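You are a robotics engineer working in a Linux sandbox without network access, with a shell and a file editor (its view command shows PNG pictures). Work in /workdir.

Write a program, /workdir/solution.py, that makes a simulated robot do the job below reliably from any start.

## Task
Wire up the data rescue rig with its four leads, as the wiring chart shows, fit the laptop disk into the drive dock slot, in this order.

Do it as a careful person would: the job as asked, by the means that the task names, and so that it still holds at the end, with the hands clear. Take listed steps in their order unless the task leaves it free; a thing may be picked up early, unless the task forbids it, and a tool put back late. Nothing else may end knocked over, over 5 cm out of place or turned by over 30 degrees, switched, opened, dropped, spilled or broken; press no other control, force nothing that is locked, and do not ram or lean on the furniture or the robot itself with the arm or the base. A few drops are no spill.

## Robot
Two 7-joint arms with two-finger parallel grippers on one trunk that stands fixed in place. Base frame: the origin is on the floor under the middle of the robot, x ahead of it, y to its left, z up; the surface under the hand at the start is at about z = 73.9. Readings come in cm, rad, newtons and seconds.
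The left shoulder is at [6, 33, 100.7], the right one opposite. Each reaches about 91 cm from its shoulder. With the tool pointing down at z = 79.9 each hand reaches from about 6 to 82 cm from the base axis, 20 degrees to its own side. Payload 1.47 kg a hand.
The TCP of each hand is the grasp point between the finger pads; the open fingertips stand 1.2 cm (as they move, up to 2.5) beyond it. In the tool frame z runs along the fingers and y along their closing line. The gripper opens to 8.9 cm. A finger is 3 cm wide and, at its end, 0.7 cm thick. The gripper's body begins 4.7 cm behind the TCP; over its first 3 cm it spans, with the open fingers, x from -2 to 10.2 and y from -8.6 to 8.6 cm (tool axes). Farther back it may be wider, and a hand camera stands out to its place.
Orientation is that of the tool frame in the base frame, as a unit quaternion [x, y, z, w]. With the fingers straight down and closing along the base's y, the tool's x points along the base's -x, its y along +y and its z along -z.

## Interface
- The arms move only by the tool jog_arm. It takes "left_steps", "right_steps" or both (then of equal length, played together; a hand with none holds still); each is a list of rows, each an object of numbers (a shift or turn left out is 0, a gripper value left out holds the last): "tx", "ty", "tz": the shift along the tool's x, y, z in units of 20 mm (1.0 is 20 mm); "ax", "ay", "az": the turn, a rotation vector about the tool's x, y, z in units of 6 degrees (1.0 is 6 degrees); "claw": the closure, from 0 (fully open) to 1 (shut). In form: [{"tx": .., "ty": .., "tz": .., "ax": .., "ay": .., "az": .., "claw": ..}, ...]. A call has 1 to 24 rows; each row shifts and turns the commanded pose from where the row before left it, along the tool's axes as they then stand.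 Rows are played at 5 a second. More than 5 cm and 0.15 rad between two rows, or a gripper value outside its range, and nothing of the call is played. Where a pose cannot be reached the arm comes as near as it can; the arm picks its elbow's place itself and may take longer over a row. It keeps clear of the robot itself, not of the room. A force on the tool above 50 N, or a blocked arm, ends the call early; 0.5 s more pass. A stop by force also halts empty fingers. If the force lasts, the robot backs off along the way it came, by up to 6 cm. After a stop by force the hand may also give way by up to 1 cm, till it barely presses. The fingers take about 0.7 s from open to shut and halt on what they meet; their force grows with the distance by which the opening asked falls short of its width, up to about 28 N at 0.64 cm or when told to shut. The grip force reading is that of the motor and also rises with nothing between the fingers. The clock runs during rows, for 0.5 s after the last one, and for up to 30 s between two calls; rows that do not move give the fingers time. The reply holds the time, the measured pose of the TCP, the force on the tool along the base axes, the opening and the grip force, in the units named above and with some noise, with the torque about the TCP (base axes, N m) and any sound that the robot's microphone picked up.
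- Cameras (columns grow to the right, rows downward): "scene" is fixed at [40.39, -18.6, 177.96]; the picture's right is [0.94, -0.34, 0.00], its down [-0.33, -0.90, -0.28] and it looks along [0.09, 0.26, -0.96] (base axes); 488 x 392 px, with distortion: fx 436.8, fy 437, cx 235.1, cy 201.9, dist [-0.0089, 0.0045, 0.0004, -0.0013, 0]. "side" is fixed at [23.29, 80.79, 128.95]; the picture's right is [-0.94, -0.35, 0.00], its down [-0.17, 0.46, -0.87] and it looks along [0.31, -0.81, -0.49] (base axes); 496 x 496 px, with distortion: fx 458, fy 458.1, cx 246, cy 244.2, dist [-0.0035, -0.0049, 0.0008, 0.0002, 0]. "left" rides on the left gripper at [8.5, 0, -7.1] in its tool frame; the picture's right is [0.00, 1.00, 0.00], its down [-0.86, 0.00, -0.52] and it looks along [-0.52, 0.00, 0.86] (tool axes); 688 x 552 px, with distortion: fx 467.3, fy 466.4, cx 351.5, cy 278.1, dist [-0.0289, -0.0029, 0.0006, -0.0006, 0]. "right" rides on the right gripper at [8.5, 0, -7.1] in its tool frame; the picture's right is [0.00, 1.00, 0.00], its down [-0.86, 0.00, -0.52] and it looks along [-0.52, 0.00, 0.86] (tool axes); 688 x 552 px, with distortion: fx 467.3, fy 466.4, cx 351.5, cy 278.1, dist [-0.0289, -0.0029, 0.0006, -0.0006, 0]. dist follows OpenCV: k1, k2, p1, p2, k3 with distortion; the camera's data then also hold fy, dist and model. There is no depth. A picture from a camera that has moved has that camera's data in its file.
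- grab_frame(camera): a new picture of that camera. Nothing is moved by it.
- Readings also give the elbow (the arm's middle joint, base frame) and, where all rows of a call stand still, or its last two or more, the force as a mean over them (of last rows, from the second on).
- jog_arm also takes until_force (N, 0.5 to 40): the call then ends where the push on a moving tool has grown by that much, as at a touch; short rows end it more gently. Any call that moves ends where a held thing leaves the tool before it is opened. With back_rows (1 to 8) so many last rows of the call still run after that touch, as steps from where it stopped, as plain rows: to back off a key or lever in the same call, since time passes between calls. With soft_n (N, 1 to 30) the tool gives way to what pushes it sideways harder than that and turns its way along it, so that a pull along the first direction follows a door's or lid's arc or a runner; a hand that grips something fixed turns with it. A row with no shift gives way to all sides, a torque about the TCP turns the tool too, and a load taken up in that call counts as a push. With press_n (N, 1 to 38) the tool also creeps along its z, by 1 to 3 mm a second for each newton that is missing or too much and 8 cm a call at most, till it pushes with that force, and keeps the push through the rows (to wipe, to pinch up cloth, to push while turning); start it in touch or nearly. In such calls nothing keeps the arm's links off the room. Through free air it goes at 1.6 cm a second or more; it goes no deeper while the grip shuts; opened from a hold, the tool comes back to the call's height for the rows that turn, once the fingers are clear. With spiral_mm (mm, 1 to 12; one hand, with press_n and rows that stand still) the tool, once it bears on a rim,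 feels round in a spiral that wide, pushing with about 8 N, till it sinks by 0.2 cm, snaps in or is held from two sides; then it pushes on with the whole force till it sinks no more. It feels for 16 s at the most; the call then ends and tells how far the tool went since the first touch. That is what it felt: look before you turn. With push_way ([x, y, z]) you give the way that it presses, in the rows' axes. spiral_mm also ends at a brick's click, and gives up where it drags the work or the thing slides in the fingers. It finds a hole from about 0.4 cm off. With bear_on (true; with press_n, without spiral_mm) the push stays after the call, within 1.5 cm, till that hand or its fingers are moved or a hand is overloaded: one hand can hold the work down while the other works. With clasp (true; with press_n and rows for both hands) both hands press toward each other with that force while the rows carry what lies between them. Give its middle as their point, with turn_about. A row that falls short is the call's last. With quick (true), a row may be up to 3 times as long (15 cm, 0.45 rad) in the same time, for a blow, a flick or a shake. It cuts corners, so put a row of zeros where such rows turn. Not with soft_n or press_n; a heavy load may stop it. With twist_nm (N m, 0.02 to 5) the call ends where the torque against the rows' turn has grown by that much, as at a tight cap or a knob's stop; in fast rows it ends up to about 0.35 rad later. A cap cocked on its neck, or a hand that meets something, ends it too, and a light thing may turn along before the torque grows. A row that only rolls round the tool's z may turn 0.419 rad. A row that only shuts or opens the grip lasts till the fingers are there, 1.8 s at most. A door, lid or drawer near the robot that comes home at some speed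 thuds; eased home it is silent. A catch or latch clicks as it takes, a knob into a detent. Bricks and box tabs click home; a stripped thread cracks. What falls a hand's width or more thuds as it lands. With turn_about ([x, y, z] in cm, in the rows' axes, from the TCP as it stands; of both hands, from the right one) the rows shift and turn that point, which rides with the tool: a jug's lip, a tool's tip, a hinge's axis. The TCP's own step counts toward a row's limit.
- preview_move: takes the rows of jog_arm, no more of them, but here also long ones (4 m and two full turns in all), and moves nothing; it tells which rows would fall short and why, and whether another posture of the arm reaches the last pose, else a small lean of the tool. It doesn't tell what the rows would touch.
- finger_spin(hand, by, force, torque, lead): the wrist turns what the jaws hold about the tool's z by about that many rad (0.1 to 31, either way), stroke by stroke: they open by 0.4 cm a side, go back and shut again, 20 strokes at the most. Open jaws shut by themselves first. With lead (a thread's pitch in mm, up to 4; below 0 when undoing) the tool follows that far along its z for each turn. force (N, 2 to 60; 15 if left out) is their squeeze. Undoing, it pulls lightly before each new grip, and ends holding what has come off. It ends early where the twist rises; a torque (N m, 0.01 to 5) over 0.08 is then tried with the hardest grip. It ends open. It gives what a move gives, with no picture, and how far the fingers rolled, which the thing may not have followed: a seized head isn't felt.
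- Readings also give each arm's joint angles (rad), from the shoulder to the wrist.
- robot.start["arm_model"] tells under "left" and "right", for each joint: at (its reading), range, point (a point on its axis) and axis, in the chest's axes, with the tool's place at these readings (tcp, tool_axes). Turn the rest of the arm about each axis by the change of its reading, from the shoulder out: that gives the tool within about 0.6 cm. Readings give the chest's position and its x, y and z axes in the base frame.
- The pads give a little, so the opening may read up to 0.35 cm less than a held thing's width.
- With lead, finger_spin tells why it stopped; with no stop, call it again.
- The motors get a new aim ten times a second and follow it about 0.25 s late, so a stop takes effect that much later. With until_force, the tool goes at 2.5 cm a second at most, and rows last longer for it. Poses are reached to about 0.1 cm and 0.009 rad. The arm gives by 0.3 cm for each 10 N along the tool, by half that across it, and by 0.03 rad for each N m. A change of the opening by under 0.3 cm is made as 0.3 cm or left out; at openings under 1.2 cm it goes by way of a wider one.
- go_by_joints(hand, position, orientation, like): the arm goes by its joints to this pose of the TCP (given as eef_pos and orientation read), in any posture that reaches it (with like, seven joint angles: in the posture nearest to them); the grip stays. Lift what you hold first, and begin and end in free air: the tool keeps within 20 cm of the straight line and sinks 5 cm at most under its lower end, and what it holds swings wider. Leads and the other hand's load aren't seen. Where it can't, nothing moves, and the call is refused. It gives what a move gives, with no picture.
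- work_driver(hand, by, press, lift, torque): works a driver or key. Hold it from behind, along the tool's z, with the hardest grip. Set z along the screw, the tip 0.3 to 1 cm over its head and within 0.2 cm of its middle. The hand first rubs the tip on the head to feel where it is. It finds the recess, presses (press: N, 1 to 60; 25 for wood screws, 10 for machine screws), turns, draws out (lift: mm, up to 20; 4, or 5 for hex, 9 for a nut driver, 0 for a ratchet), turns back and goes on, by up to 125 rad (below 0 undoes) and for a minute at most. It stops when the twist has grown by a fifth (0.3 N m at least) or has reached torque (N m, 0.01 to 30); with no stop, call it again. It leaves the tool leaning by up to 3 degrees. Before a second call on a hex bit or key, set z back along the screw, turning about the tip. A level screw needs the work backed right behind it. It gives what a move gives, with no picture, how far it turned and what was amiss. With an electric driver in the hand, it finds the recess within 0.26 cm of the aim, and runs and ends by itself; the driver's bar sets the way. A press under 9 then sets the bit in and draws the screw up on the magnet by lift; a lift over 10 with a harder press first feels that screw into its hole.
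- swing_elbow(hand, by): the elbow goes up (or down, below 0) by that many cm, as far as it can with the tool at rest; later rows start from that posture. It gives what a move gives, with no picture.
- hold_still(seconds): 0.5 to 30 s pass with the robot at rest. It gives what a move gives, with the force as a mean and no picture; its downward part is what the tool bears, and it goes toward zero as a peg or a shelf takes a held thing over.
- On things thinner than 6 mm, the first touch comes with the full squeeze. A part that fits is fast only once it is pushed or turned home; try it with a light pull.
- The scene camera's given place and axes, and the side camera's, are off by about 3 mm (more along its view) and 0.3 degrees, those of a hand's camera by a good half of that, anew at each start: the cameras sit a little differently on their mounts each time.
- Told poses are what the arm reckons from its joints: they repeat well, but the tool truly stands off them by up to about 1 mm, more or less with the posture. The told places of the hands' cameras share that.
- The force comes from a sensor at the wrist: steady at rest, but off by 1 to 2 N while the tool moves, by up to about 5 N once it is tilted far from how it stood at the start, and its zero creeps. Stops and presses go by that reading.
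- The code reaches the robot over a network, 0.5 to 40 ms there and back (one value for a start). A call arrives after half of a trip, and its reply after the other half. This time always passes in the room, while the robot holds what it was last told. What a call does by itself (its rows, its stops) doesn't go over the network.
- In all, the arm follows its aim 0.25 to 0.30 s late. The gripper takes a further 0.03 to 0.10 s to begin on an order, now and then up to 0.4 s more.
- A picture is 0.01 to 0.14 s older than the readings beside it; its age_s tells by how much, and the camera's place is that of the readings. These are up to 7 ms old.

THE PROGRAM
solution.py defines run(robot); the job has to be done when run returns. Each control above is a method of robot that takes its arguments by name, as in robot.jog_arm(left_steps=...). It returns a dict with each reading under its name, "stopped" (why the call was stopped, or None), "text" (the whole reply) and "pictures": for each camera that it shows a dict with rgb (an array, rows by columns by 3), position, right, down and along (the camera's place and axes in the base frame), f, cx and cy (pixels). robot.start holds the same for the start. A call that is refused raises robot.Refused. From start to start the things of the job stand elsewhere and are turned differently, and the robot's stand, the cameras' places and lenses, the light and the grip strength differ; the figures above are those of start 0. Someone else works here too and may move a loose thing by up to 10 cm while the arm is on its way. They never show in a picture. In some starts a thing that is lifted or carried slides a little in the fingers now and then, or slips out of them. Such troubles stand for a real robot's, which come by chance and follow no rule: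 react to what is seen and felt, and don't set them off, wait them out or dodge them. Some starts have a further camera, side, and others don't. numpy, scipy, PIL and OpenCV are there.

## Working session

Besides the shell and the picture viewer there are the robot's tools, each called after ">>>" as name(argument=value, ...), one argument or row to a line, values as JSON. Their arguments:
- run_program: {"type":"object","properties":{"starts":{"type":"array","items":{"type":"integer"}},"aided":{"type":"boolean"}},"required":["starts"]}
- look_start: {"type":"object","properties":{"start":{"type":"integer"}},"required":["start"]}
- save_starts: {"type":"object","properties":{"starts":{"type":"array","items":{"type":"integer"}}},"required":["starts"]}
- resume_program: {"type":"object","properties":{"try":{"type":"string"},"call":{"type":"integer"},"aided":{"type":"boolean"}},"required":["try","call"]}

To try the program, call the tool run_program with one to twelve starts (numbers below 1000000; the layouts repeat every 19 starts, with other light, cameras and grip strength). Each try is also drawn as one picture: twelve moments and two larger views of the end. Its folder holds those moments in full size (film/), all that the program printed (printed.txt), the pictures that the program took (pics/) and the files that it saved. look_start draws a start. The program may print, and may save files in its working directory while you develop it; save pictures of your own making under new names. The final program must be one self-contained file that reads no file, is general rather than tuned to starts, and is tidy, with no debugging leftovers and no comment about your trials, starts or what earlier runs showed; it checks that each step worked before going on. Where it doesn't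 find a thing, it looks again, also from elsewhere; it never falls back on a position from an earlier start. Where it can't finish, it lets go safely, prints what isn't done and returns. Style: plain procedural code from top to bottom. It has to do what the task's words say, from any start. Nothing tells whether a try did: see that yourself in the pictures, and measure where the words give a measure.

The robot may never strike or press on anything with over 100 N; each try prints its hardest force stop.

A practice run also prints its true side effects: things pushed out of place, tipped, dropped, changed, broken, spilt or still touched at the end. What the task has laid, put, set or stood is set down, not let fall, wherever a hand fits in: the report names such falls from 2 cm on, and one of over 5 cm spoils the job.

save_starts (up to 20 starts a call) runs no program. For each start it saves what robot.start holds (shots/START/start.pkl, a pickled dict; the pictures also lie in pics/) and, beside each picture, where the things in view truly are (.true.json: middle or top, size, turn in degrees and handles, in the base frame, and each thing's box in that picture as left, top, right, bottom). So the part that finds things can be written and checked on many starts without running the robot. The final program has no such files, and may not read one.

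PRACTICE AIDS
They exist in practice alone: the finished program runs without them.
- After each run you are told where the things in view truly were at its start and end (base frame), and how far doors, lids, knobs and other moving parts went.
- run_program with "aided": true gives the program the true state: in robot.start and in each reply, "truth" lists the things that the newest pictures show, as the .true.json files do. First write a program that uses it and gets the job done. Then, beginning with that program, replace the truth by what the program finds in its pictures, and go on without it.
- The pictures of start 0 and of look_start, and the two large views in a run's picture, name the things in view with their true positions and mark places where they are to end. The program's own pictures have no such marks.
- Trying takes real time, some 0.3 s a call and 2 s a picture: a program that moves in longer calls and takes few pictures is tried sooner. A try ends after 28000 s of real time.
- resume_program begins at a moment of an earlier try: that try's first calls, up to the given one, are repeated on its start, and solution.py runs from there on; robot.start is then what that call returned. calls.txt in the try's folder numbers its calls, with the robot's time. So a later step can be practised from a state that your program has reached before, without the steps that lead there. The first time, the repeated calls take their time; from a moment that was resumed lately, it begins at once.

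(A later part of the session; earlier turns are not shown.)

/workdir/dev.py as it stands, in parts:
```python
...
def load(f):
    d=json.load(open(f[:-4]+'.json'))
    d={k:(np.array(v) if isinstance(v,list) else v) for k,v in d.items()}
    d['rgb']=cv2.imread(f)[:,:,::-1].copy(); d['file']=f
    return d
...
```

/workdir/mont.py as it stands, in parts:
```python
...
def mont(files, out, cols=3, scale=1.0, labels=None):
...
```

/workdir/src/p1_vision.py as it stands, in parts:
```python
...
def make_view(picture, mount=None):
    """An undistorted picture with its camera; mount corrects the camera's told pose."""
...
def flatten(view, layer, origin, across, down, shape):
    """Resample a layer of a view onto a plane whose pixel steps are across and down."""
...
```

View /workdir/v/a.png

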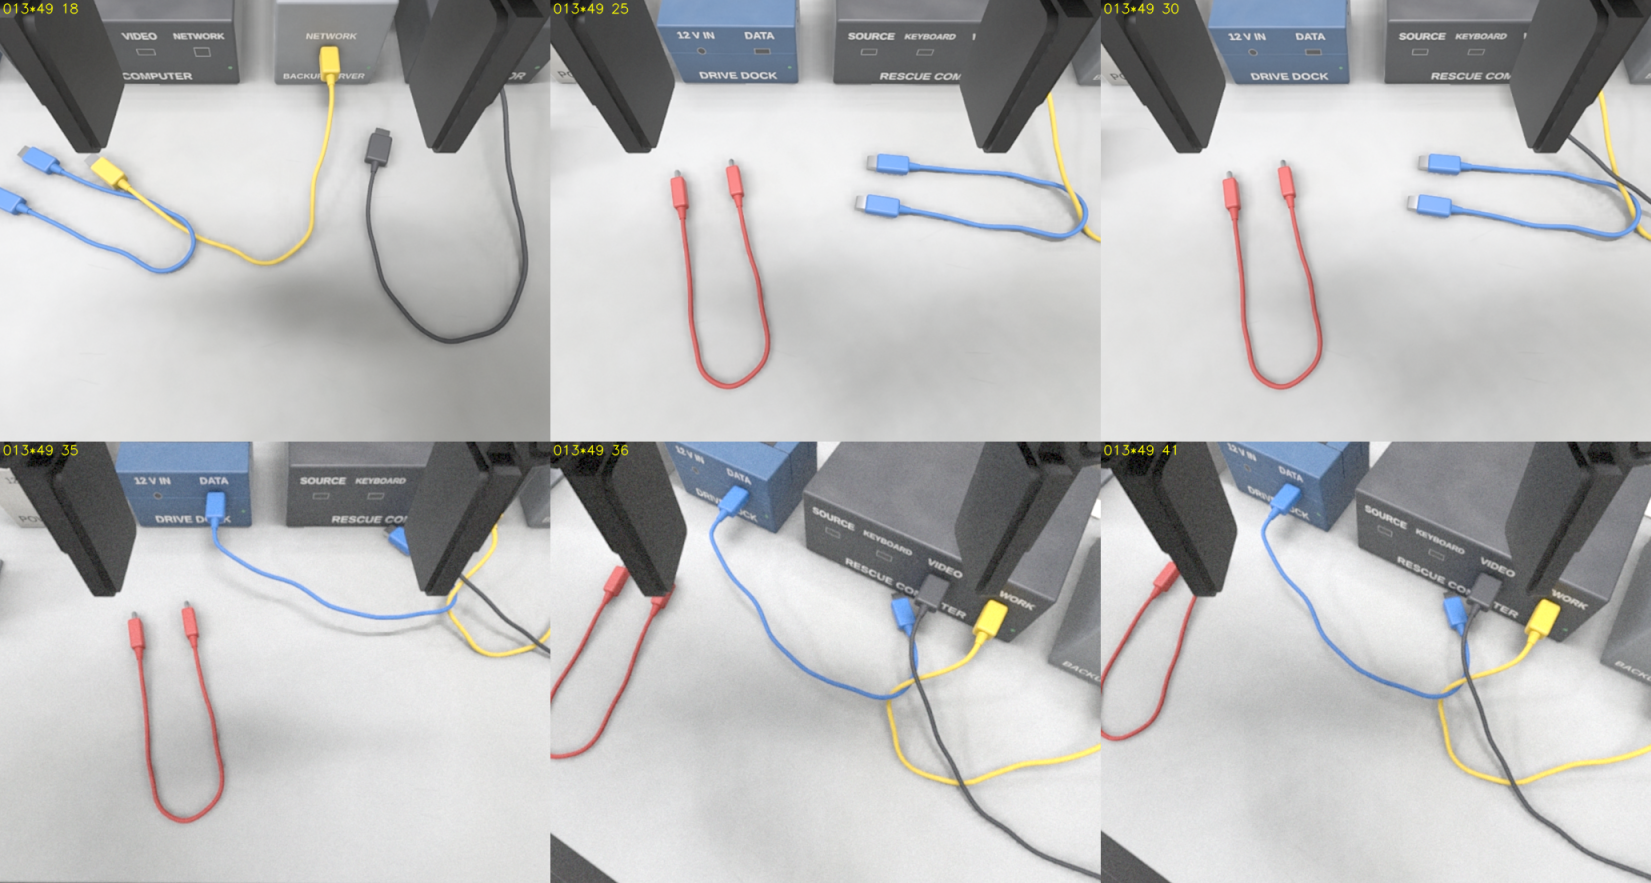

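```bash
cd /workdir && ls shots/0 shots/0/pics; cat mont.py; cat > t13.py <<'E'
import pickle,cv2,numpy as np
from sol import *
from mont import mont
ims=[]
for s in range(19):
    d=pickle.load(open(f'shots/{s}/start.pkl','rb'))
    v=make_view(d['pictures']['scene'])
    rgb=(v.rgb.clip(0,1.2)/1.2)**.6
    m=flatten(v,np.float32(rgb),np.array([80,60,74.3]),(0,-.2,0),(-.2,0,0),(275,525))
    ims.append((m[:,:,::-1]*255).astype(np.uint8))
print(ims[0].shape)
mont(ims,'v/a.png',4,.9,labels=[str(i) for i in range(19)])
E
grep -n "def flatten" -A14 src/p1_vision.py; python t13.py
```

```text
shots/0:
pics
start.pkl

shots/0/pics:
000_left.json
000_left.png
000_left.true.json
000_right.json
000_right.png
000_right.true.json
000_scene.json
000_scene.png
000_scene.true.json
000_side.json
000_side.png
000_side.true.json
import cv2, numpy as np, sys
def mont(files, out, cols=3, scale=1.0, labels=None):
    ims=[cv2.imread(f) if isinstance(f,str) else f for f in files]
    h=max(i.shape[0] for i in ims); w=max(i.shape[1] for i in ims)
    rows=(len(ims)+cols-1)//cols
    M=np.zeros((rows*h,cols*w,3),np.uint8)
    for k,i in enumerate(ims):
        if i.ndim==2: i=cv2.cvtColor(i,cv2.COLOR_GRAY2BGR)
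        i=i.copy()
        if labels: cv2.putText(i,str(labels[k]),(3,16),0,0.55,(0,255,255),1,cv2.LINE_AA)
        M[k//cols*h:k//cols*h+i.shape[0],k%cols*w:k%cols*w+i.shape[1]]=i
    if scale!=1: M=cv2.resize(M,None,fx=scale,fy=scale,interpolation=cv2.INTER_AREA if scale<1 else cv2.INTER_CUBIC)
    cv2.imwrite(out,M)
41:def flatten(view, layer, origin, across, down, shape):
42-    """Resample a layer of a view onto a plane whose pixel steps are across and down."""
43-    plane = np.transpose([np.r_[across, 0], np.r_[down, 0], np.r_[origin, 1]])
44-    warp = view.lens @ (inverse(view.pose) @ plane)[:3]
45-    flat = cv2.warpPerspective(layer, warp, shape[::-1],
46-                               flags=cv2.INTER_LINEAR | cv2.WARP_INVERSE_MAP)
47-    rows, columns = np.ogrid[:shape[0], :shape[1]]
48-    flat[warp[2, 0] * columns + warp[2, 1] * rows + warp[2, 2] < 1] = 0
49-    return flat
50-
51-
52-def blur(layer, width):
53-    return cv2.GaussianBlur(layer, (0, 0), width)
54-
55-
(275, 525, 3)
```

View /workdir/v/a.png

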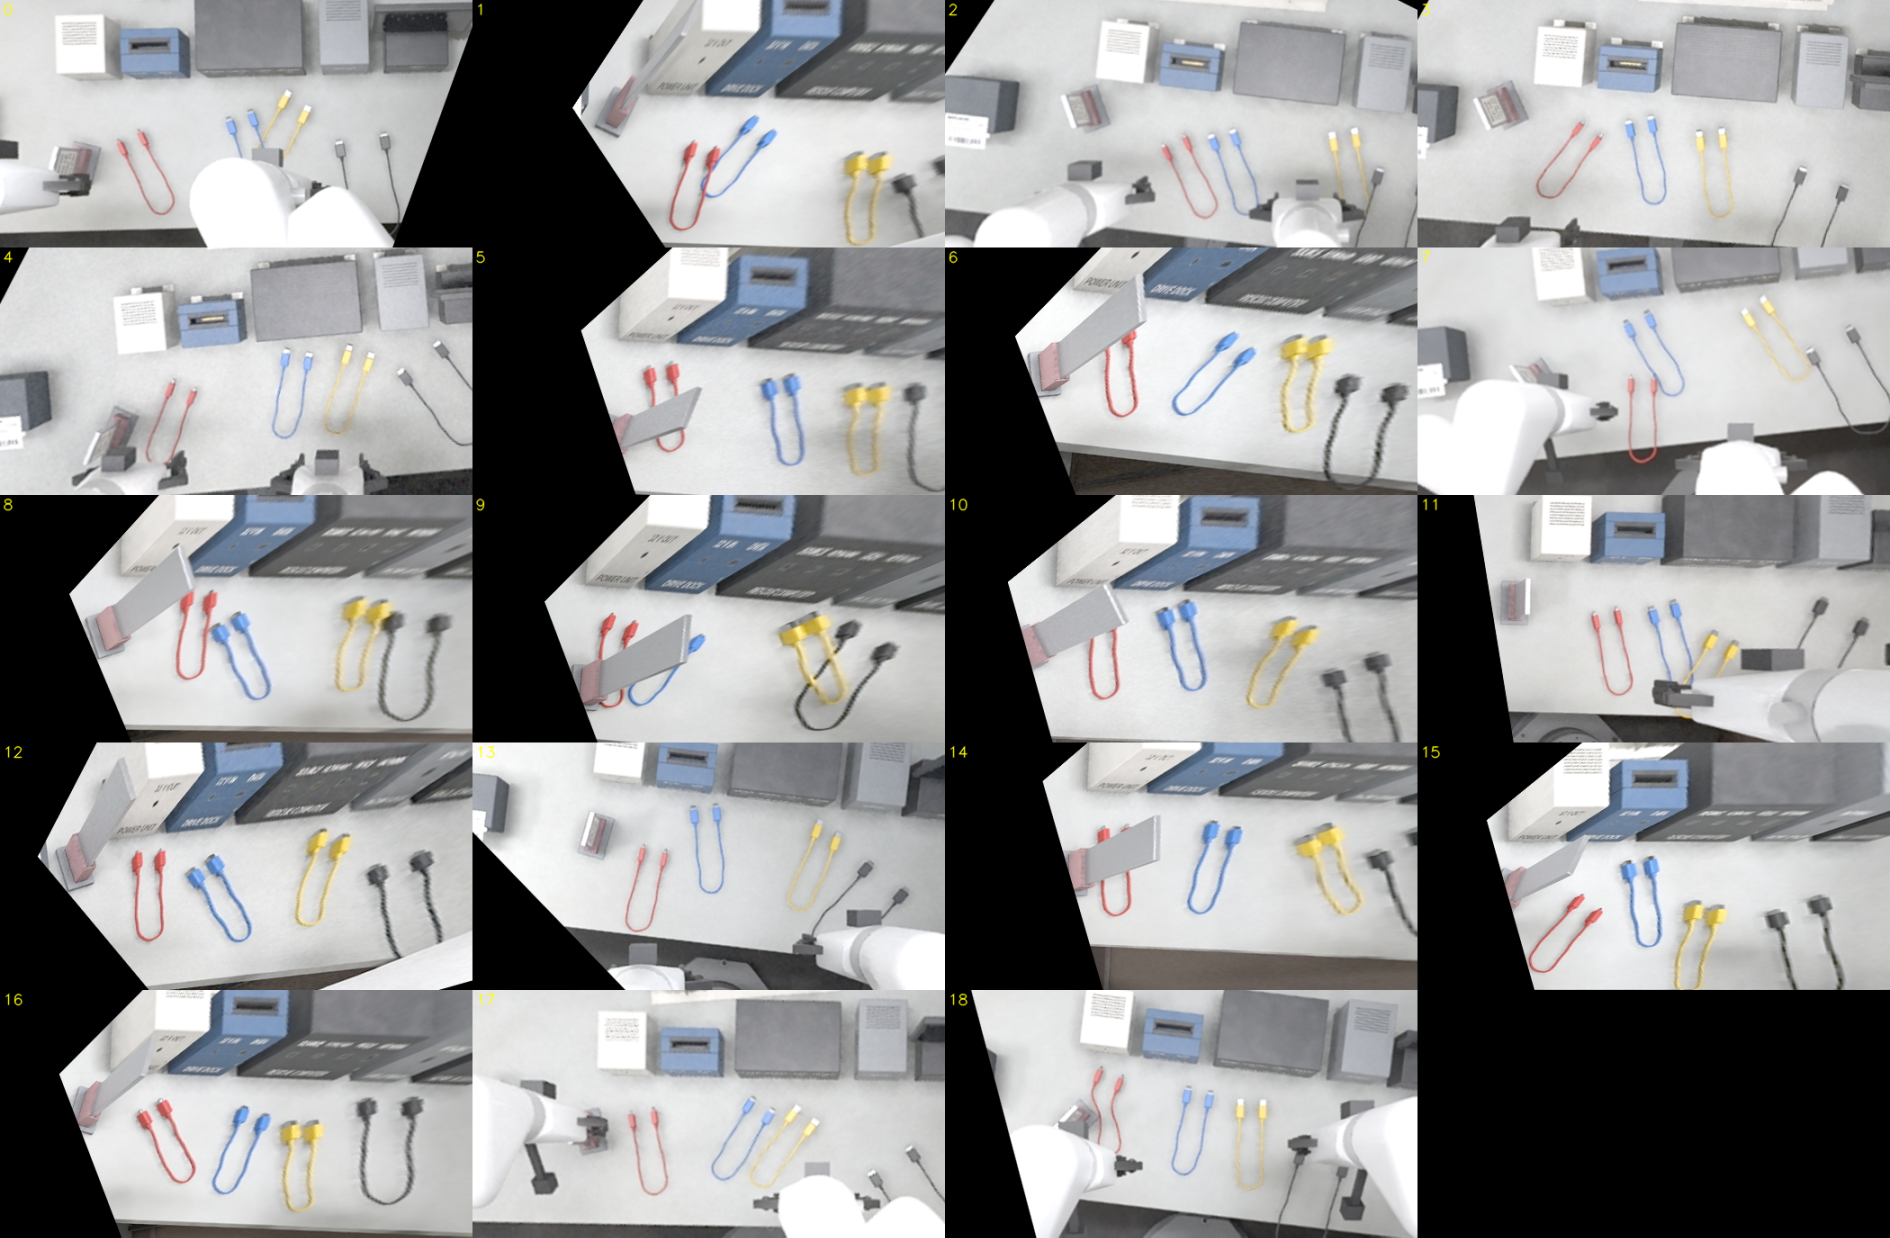

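```bash
cd /workdir && ls runs/013_start65/film runs/013_start65 | head -40; ls runs/013_start65/pics | sed -n '120,130p'; grep -n "" runs/013_start65/calls.txt | sed -n '352,392p' | cut -c1-170
```

```text
runs/013_start65:
calls.txt
film
film.png
log.pkl
pics
printed.txt
solution.py

runs/013_start65/film:
00_0s.png
01_38s.png
02_73s.png
03_128s.png
04_181s.png
05_250s.png
06_348s.png
07_480s.png
08_622s.png
09_776s.png
10_910s.png
11_1064s.png
430_left.png
433_left.json
433_left.png
442_left.json
442_left.png
444_left.json
444_left.png
449_left.json
449_left.png
474_right.json
474_right.png
352:352 421.8 s grab_frame
353:353 424.4 s jog_arm
354:354 425.9 s jog_arm
355:355 426.7 s jog_arm
356:356 427.9 s jog_arm
357:357 427.9 s grab_frame
358:358 428.8 s go_by_joints
359:359 429.7 s go_by_joints
360:360 430.7 s go_by_joints
361:361 431.8 s go_by_joints
362:362 432.9 s go_by_joints
363:363 434.1 s go_by_joints
364:364 435.1 s go_by_joints
365:365 436.1 s go_by_joints
366:366 437.0 s go_by_joints
367:367 437.0 s grab_frame
368:368 438.1 s jog_arm
369:369 438.8 s jog_arm
370:370 439.6 s jog_arm
371:371 440.6 s jog_arm
372:372 441.6 s jog_arm
373:373 442.5 s jog_arm
374:374 443.5 s jog_arm
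375:375 444.5 s jog_arm
376:376 445.4 s jog_arm
377:377 446.2 s jog_arm
378:378 447.2 s jog_arm
379:379 448.2 s jog_arm
380:380 449.3 s jog_arm
381:381 450.3 s go_by_joints
382:382 451.7 s go_by_joints
383:383 453.0 s go_by_joints
384:384 454.5 s go_by_joints
385:385 455.8 s go_by_joints
386:386 457.2 s jog_arm
387:387 457.2 s grab_frame
388:388 459.5 s go_by_joints
389:389 460.9 s go_by_joints
390:390 460.9 s grab_frame
391:391 463.7 s jog_arm
392:392 465.8 s go_by_joints
```

```bash
cd /workdir && sed -n '392,430p' runs/013_start65/calls.txt | tr '\n' ';'; cp -r src src_013; cat > solution.py <<'E'
def run(robot):
    for c in ("left","right","scene"):
        r=robot.grab_frame(camera=c)
    print({k:v for k,v in robot.start.items() if k.startswith("left_")})
E
```

```text
392 465.8 s go_by_joints;393 467.1 s go_by_joints;394 474.3 s go_by_joints;395 476.4 s go_by_joints;396 477.8 s go_by_joints;397 479.6 s go_by_joints;398 479.6 s grab_frame;399 483.9 s jog_arm;400 483.9 s grab_frame;401 486.5 s jog_arm;402 488.1 s jog_arm;403 488.9 s jog_arm;404 489.9 s jog_arm;405 489.9 s grab_frame;406 490.8 s go_by_joints;407 491.8 s go_by_joints;408 492.8 s go_by_joints;409 493.9 s go_by_joints;410 494.9 s go_by_joints;411 495.8 s go_by_joints;412 496.7 s go_by_joints;413 497.6 s go_by_joints;414 498.6 s go_by_joints;415 499.4 s go_by_joints;416 500.4 s jog_arm;417 502.0 s jog_arm;418 503.9 s jog_arm;419 505.0 s jog_arm;420 506.1 s go_by_joints;421 507.1 s go_by_joints;422 508.2 s go_by_joints;423 509.4 s go_by_joints;424 510.5 s go_by_joints;425 512.0 s go_by_joints;426 513.2 s go_by_joints;427 514.6 s go_by_joints;428 516.8 s go_by_joints;429 516.8 s grab_frame;430 519.9 s go_by_joints;
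```

>>> resume_program(
  try="013_start65",
  call=420,
)

```text
start 65: the program ran to its end; ended at 506 s after 3 calls; force stops 0; side effects: rig data lead is still touched; picture: runs/014_start65/film.png
truly, at the start (base frame, cm): red power lead middle [45.8, 17.2, 73.5]; red power plug middle [56.6, 19.1, 73.8], turned -94.0 degrees; red power plug middle [56.3, 14.1, 73.8], turned -94.0 degrees; blue data lead middle [41.2, 4.3, 73.4]; blue data plug middle [49.3, 11.7, 73.7], turned -61.0 degrees; blue data plug middle [51.8, 7.3, 73.7], turned -61.0 degrees; yellow network lead middle [43.4, -18.5, 73.5]; yellow network plug middle [54.4, -17.4, 73.9], turned -98.0 degrees; yellow network plug middle [53.8, -22.4, 73.9], turned -98.0 degrees; black video lead middle [38.2, -30.5, 73.4]; black video plug middle [51.7, -26.1, 73.7], turned -93.0 degrees; black video plug middle [51.3, -36.1, 73.7], turned -93.0 degrees; laptop disk middle [49.1, 36.7, 78.9], turned 18.0 degrees; drive dock slot top [67.3, 14.1, 77.6], turned -91.0 degrees; drive stand middle [49.1, 36.7, 74.5], turned 18.0 degrees; return label middle [48.4, 58.9, 80.7], turned -91.0 degrees
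truly, at the end (base frame, cm): red power lead middle [49.2, 27.5, 74.6]; red power plug middle [61.0, 28.2, 77.6], turned -91.0 degrees; red power plug middle [55.7, 18.2, 73.8], turned -128.0 degrees; blue data lead middle [54.1, 11.7, 82.6]; blue data plug middle [60.7, 11.5, 77.8], turned -96.0 degrees; blue data plug middle [60.6, 1.7, 77.7], turned -96.0 degrees; yellow network lead middle [50.4, -19.8, 75.6]; yellow network plug middle [60.7, -14.1, 77.7], turned -90.0 degrees; yellow network plug middle [60.6, -25.8, 77.7], turned -91.0 degrees; black video lead middle [50.1, -24.7, 75.7]; black video plug middle [60.5, -8.9, 77.7], turned -90.0 degrees; black video plug middle [60.2, -40.8, 77.6], turned -91.0 degrees; laptop disk middle [49.1, 36.7, 78.9], turned 18.0 degrees; drive stand middle [49.1, 36.7, 74.5], turned 18.0 degrees; wiring chart middle [87.8, -3.1, 90.3], turned -92.0 degrees; return label middle [48.4, 58.9, 80.7], turned -91.0 degrees
{'left_eef_pos': [52.8, 17.11, 88.48], 'left_orientation': [0.01, 1.0, -0.006, 0.003], 'left_ft_force': [10.1, -15.6, -15.4], 'left_moment': [-0.31, -0.29, 0.24], 'left_grip_width': 2.01, 'left_grasp_force': 0.0, 'left_joint angles': [1.571, 0.799, -1.485, 2.021, 0.887, 1.201, 2.836], 'left_elbow': [11.22, 11.7, 120.8]}
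```

```bash
cd /workdir && python -c "
from mont import mont;import glob
f=sorted(glob.glob('runs/014_start65/pics/*.png'));print(f[-4:]);mont(f[-3:]+sorted(glob.glob('runs/014_start65/film/*'))[-1:],'v/a.png',2,1)"
```

```text
['runs/014_start65/pics/467_left.png', 'runs/014_start65/pics/468_right.png', 'runs/014_start65/pics/469_scene.png']
```

View /workdir/v/a.png

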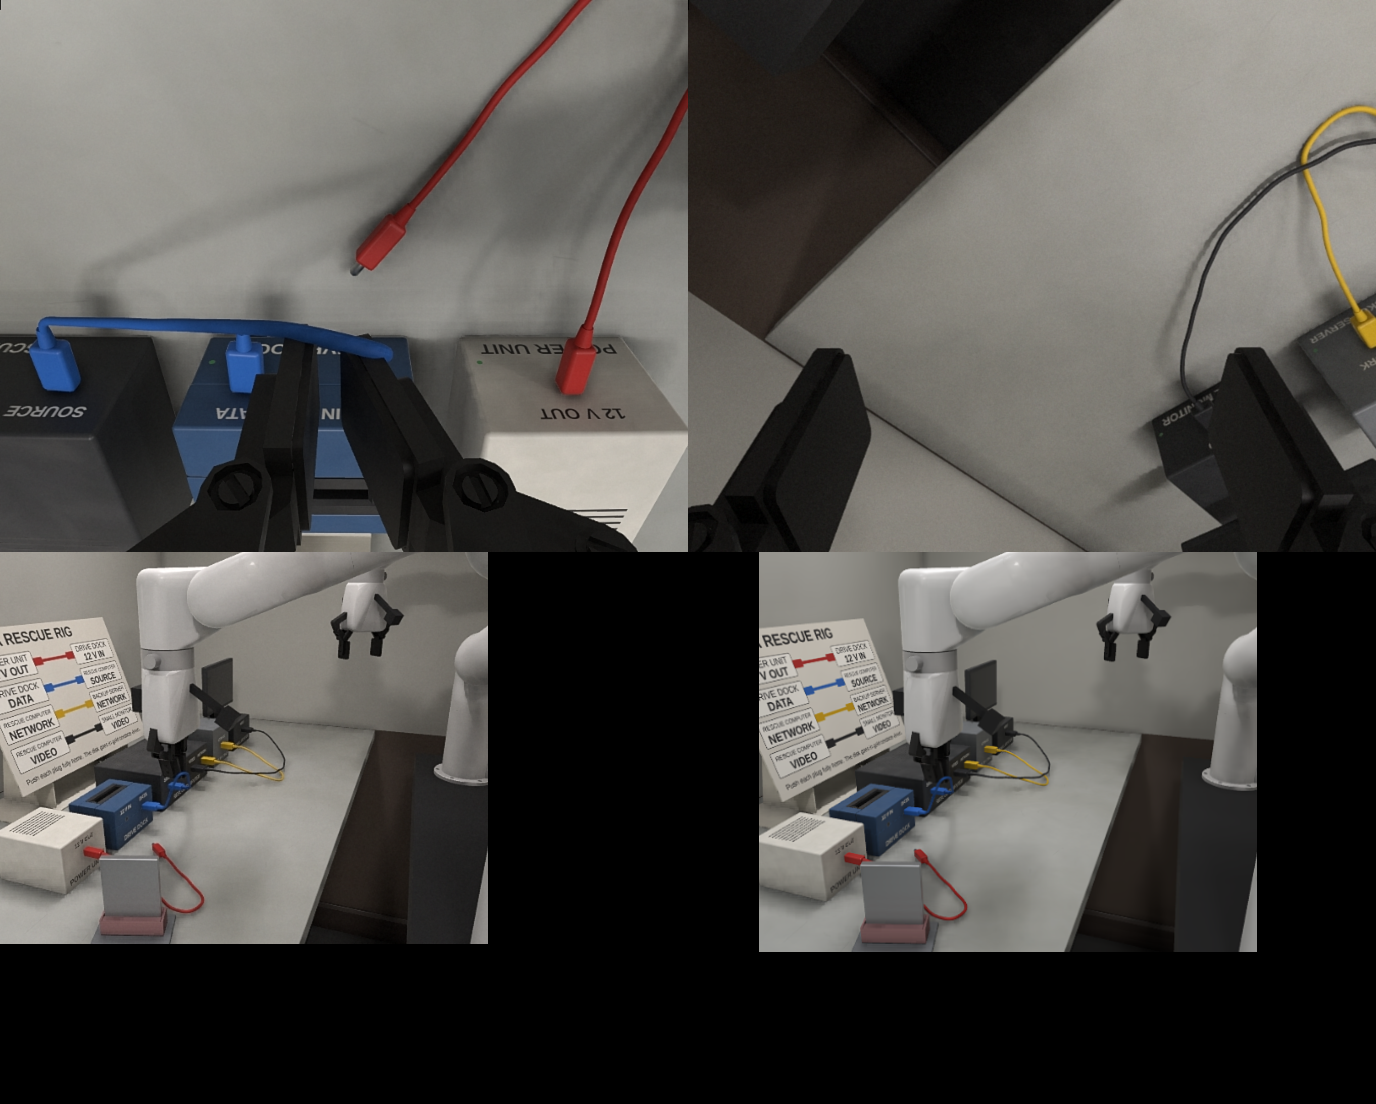

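```bash
cd /workdir && cat src/p1_vision.py | sed -n 1,75p; grep -n "def finger_plates" -A12 src/*.py; cat x_disk.py; cat sm.py; cat dev.py
```

```text
# ----------------------------------------------------------------------------------------
# Pictures
# ----------------------------------------------------------------------------------------

def make_view(picture, mount=None):
    """An undistorted picture with its camera; mount corrects the camera's told pose."""
    lens = np.array([[picture["f"], 0, picture["cx"]],
                     [0, picture.get("fy", picture["f"]), picture["cy"]], [0, 0, 1]])
    rgb = np.asarray(picture["rgb"], np.float32)
    maps = cv2.initUndistortRectifyMap(lens, np.asarray(picture.get("dist", np.zeros(5)), float),
                                       None, lens, rgb.shape[1::-1], cv2.CV_32FC1)
    rgb = cv2.remap(rgb, *maps, cv2.INTER_CUBIC, borderMode=cv2.BORDER_REPLICATE).clip(0)
    pose = np.eye(4)
    pose[:3] = np.transpose([picture[key] for key in ("right", "down", "along", "position")])
    some = rgb[::4, ::4].reshape(-1, 3)
    plain = some[some.min(1) > 0.6 * some.max(1)]
    rgb /= np.median(plain[plain.sum(1) >= np.percentile(plain.sum(1), 60)], axis=0)
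    return SimpleNamespace(rgb=rgb, grey=rgb.mean(2), lens=lens,
                           pose=pose if mount is None else pose @ mount,
                           open=np.ones(rgb.shape[:2], np.uint8))


def project(view, points):
    seen = placed(inverse(view.pose), points) @ view.lens.T
    return seen[..., :2] / np.maximum(seen[..., 2:], 0.5)


def blank_out(view, mask, points, rim=3):
    """Clear the part of a mask that the convex solid with these corners covers."""
    depth = placed(inverse(view.pose), points)[:, 2] - 1
    before, behind = np.flatnonzero(depth > 0), np.flatnonzero(depth <= 0)
    cuts = [(points[one] * depth[other] - points[other] * depth[one]) / (depth[other] - depth[one])
            for one in before for other in behind]
    if len(before):
        pixels = project(view, list(points[before]) + cuts)
        hull = cv2.convexHull(np.round(pixels).astype(np.int32))
        cv2.fillConvexPoly(mask, hull, 0)
        cv2.polylines(mask, [hull], True, 0, 2 * rim)


def flatten(view, layer, origin, across, down, shape):
    """Resample a layer of a view onto a plane whose pixel steps are across and down."""
    plane = np.transpose([np.r_[across, 0], np.r_[down, 0], np.r_[origin, 1]])
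    warp = view.lens @ (inverse(view.pose) @ plane)[:3]
    flat = cv2.warpPerspective(layer, warp, shape[::-1],
                               flags=cv2.INTER_LINEAR | cv2.WARP_INVERSE_MAP)
    rows, columns = np.ogrid[:shape[0], :shape[1]]
    flat[warp[2, 0] * columns + warp[2, 1] * rows + warp[2, 2] < 1] = 0
    return flat


def blur(layer, width):
    return cv2.GaussianBlur(layer, (0, 0), width)


def disc(width):
    size = int(width) | 1
    return cv2.getStructuringElement(cv2.MORPH_ELLIPSE, (size, size))


# ----------------------------------------------------------------------------------------
# Finding things by their print
# ----------------------------------------------------------------------------------------

PRINT_STEP = 0.05


@lru_cache(None)
def lettering(text):
    """A line of text as white on black, cut to its ink."""
    font = ImageFont.load_default(96)
    sheet = Image.new("L", (110 * len(text), 160))
    ImageDraw.Draw(sheet).text((10, 10), text, fill=255, font=font, stroke_width=2)
    return np.asarray(sheet.crop(sheet.getbbox()), np.float32) / 255

src/p1_vision.py:281:def finger_plates(opening):
src/p1_vision.py-282-    """The rubber pad and the plate of both fingers, with round corners, in the tool frame."""
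src/p1_vision.py-283-    arc = np.linspace(0, np.pi / 2, 7)
src/p1_vision.py-284-    plates = []
src/p1_vision.py-285-    for half, short, faces in ((1.5, 0.1, (0.0, 0.2)), (1.6, 0.0, (0.15, 0.64))):
src/p1_vision.py-286-        end = finger_reach(opening) - short
src/p1_vision.py-287-        edge = [(sign * (half - 0.4 + 0.4 * np.cos(angle)), end - 0.4 + 0.4 * np.sin(angle))
src/p1_vision.py-288-                for angle in arc for sign in (-1, 1)] + [(-half, end - 3.6), (half, end - 3.6)]
src/p1_vision.py-289-        plates += [np.array([(x, side * (opening / 2 + out), z) for x, z in edge for out in faces])
src/p1_vision.py-290-                   for side in (-1, 1)]
src/p1_vision.py-291-    return plates
src/p1_vision.py-292-
src/p1_vision.py-293-

def held_disk(hand, hold):
    view = look(hand)
    about = frame((0, 0, 6))
    guesses = [view.tool @ hold @ about @ frame((depth, 0, 0), pitch=pitch) @ inverse(about) for depth in (0, -1, 1, 2) for pitch in (0, -12, 12)]
    pose = search_print(view, disk_print(), guesses, 3.0)[1]
    pose, score = fit_print([view], disk_print(), pose, [1, 0.3, 1, 0.05, 0.3, 0.05])
    change = difference(view.tool @ hold, pose)
    print("  held disk", change * [1, 1, 1, 57, 57, 57], round(score, 2))  #D
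    return nudged(hold, change * [1, 0, 1, 0, 1, 0])

def wire_up(): pass

def dock_disk():
  for attempt in range(3):
    slot = job.devices["DRIVE DOCK"] @ frame(SLOT_FLOOR)
    grip = tool_pose((0, 0, DISK[2] - 1.6), 0, 20)
    _, hand, sign = arm_for([job.disk @ grip, slot @ grip])
    rise(hand)
    set_opening(hand, FULL_OPENING)
    fly(hand, job.disk @ grip @ frame((0, 0, -7)), sign)
    view = look(hand)
    pose = search_print(view, disk_print(), [job.disk], 2.0)[1]
    pose, score = fit_print([view], disk_print(), pose, [1, 1, 1, 0, 0, 0.2])
    print("  disk again", difference(job.disk, pose) * [1, 1, 1, 57, 57, 57], round(score, 2))  #D
    if score < 0.55:
        raise Trouble("the disk is no longer where it was")
    jog(hand, pose @ grip, step=0.5, until_force=4)
    set_opening(hand, 0)
    print(job.reading["clock"], "gripped", opening_of(hand))
    hold = held_disk(hand, inverse(grip))
    over = shifted(slot @ inverse(hold), 5.3 * UP)
    try:
        if jog(hand, shifted(hand.aim, UP * (over[2, 3] - hand.aim[2, 3])), step=1.5): raise Trouble("lift")
        hold = held_disk(hand, hold)
        travel(hand, over, stray=0.5)
    except Trouble as t:
        print(job.reading["clock"], "LOST", t, place_of(hand.aim) - place_of(pose @ grip), opening_of(hand))
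        look(hand); continue
    hold = held_disk(hand, hold)
    home = slot @ inverse(hold)
    settle(hand, shifted(home, 4.0 * UP))
    jog(hand, shifted(home, -0.6 * UP), step=0.25, until_force=5)
    for _ in range(5):
        jog(hand, shifted(hand.aim, -0.4 * UP), step=0.25)
        print("  disk down", place_of(tool_of(hand)) - place_of(home), force_on(hand), "snap" in job.reading["text"])  #D
    ease_off(hand)
    held_disk(hand, hold)
    set_opening(hand, FULL_OPENING)
    let_go(hand)
    return

def find_rig(start_views):
    for view in wide_views(start_views):
        top = patch_of(view, colour_layer(view, "blue") > 0.22, job.table + 6, 3.2)
        if top is not None and locate_device("DRIVE DOCK", frame(top - (1, 0, 6))):
            break
    job.rig = job.devices["DRIVE DOCK"]
    job.table = job.rig[2, 3]
import sys,glob,re
for D in sorted(glob.glob(f'/workdir/runs/{sys.argv[1]}*')):
    o=D.split('_')[-1]+': '
    for l in open(D+'/printed.txt'):
        l=re.sub(r'#\d+','',l).rstrip()
        if m:=re.match(r"(\d+) MOVE (\w+) (.*)",l): o+=f" {m[2][:3]}>{'-' if m[3]=='None' else m[3][2]}"
        elif m:=re.match(r"  grasp (\w)\w+ (\S+) \((\S+), (\S+), (\S+), \S+ (\d+).*\) (\w+)",l): o+=f"{m[1]}"+('' if m[7]=='True' and m[5]=='0' and int(m[6])<3 else f"[{m[3]},{m[4]},{m[5]},{m[6]}{'' if m[7]=='True' else ' aside'}]")
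        elif 'snap' in l: o+='(%d)'%max(int(x) for x in re.findall(r':(-?\d+)',l))
        elif m:=re.match(r"  gripped above (\S+) excess (\S+)",l): o+='' if float(m[1])<.3 and abs(float(m[2]))<.1 else '{%s %s}'%(m[1],m[2])
        elif 'blocked' in l: o+='B'
        elif ' end ' in l: o+='E'
        elif re.search('Note|Not done|Stopped|STOP|SOUND|early|Error|END|docked|jog short|stop |by jog|REFUSED|pull',l): o+=' <'+l.strip()[:90]+'>'
        elif m:=re.match(r'(( -?\d\.\d\d){3,})',l): o+=' chk %.2f'%max(map(float,m[1].split()))
    print(o+'\n')
import numpy as np, cv2, json, glob, pickle
from mont import mont
def load(f):
    d=json.load(open(f[:-4]+'.json'))
    d={k:(np.array(v) if isinstance(v,list) else v) for k,v in d.items()}
    d['rgb']=cv2.imread(f)[:,:,::-1].copy(); d['file']=f
    return d
def pics(run,cam=''):
    return [load(f) for f in sorted(glob.glob(f'runs/{run}*/pics/*{cam}.png'),key=lambda f:int(f.split('/')[-1].split('_')[0]))]
def project(c,P):
    d=np.asarray(P,float)-c['position']
    z=d@c['along']; x=d@c['right']/z; y=d@c['down']/z
    k1,k2,p1,p2,k3=c['dist']; r=x*x+y*y
    g=1+r*(k1+r*(k2+r*k3))
    return np.stack([c['f']*(x*g+2*p1*x*y+p2*(r+2*x*x))+c['cx'],c['fy']*(y*g+p1*(r+2*y*y)+2*p2*x*y)+c['cy']],-1)
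def ortho(c,o,u,v,us,vs):
    P=o+us[None,:,None]*u+vs[:,None,None]*v
    m=project(c,P).astype(np.float32)
    return cv2.remap(c['rgb'],m[...,0],m[...,1],cv2.INTER_CUBIC)
def truth(i):
    T={}
    for f in glob.glob(f'shots/{i}/pics/*.true.json'):
        for t in json.load(open(f))['things']:
            T[(t['name'],tuple(t.get('centre',t.get('top'))))]=t
    return list(T.values())
def up(c): return np.ascontiguousarray(c['rgb'][::-1,::-1,::-1])
def grid(c,o,u,v,u0,u1,v0,v1,res,step=1,gain=1):
    im=ortho(c,np.array(o,float),np.array(u,float),np.array(v,float),np.arange(u0,u1,res),np.arange(v1,v0,-res))[:,:,::-1]
    im=(255*(im/255.)**(1/gain)).astype(np.uint8).copy()
    for a in np.arange(np.ceil(u0/step)*step,u1,step):
        for b in np.arange(np.ceil(v0/step)*step,v1,step):
            cv2.circle(im,(int(round((a-u0)/res)),int(round((v1-b)/res))),1,(0,0,255),-1)
        cv2.putText(im,'%g'%a,(int((a-u0)/res)-5,im.shape[0]-4),0,.35,(0,255,255))
    for b in np.arange(np.ceil(v0/step)*step,v1,step): cv2.putText(im,'%g'%b,(0,int((v1-b)/res)+3),0,.35,(0,255,255))
    return im
```

>>> save_starts(
  starts=[49,65],
)

```text
shots/49: start.pkl, pics/000_scene.true.json, pics/000_right.true.json, pics/000_left.true.json, pics/000_side.true.json
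shots/65: start.pkl, pics/000_scene.true.json, pics/000_right.true.json, pics/000_left.true.json, pics/000_side.true.json
```

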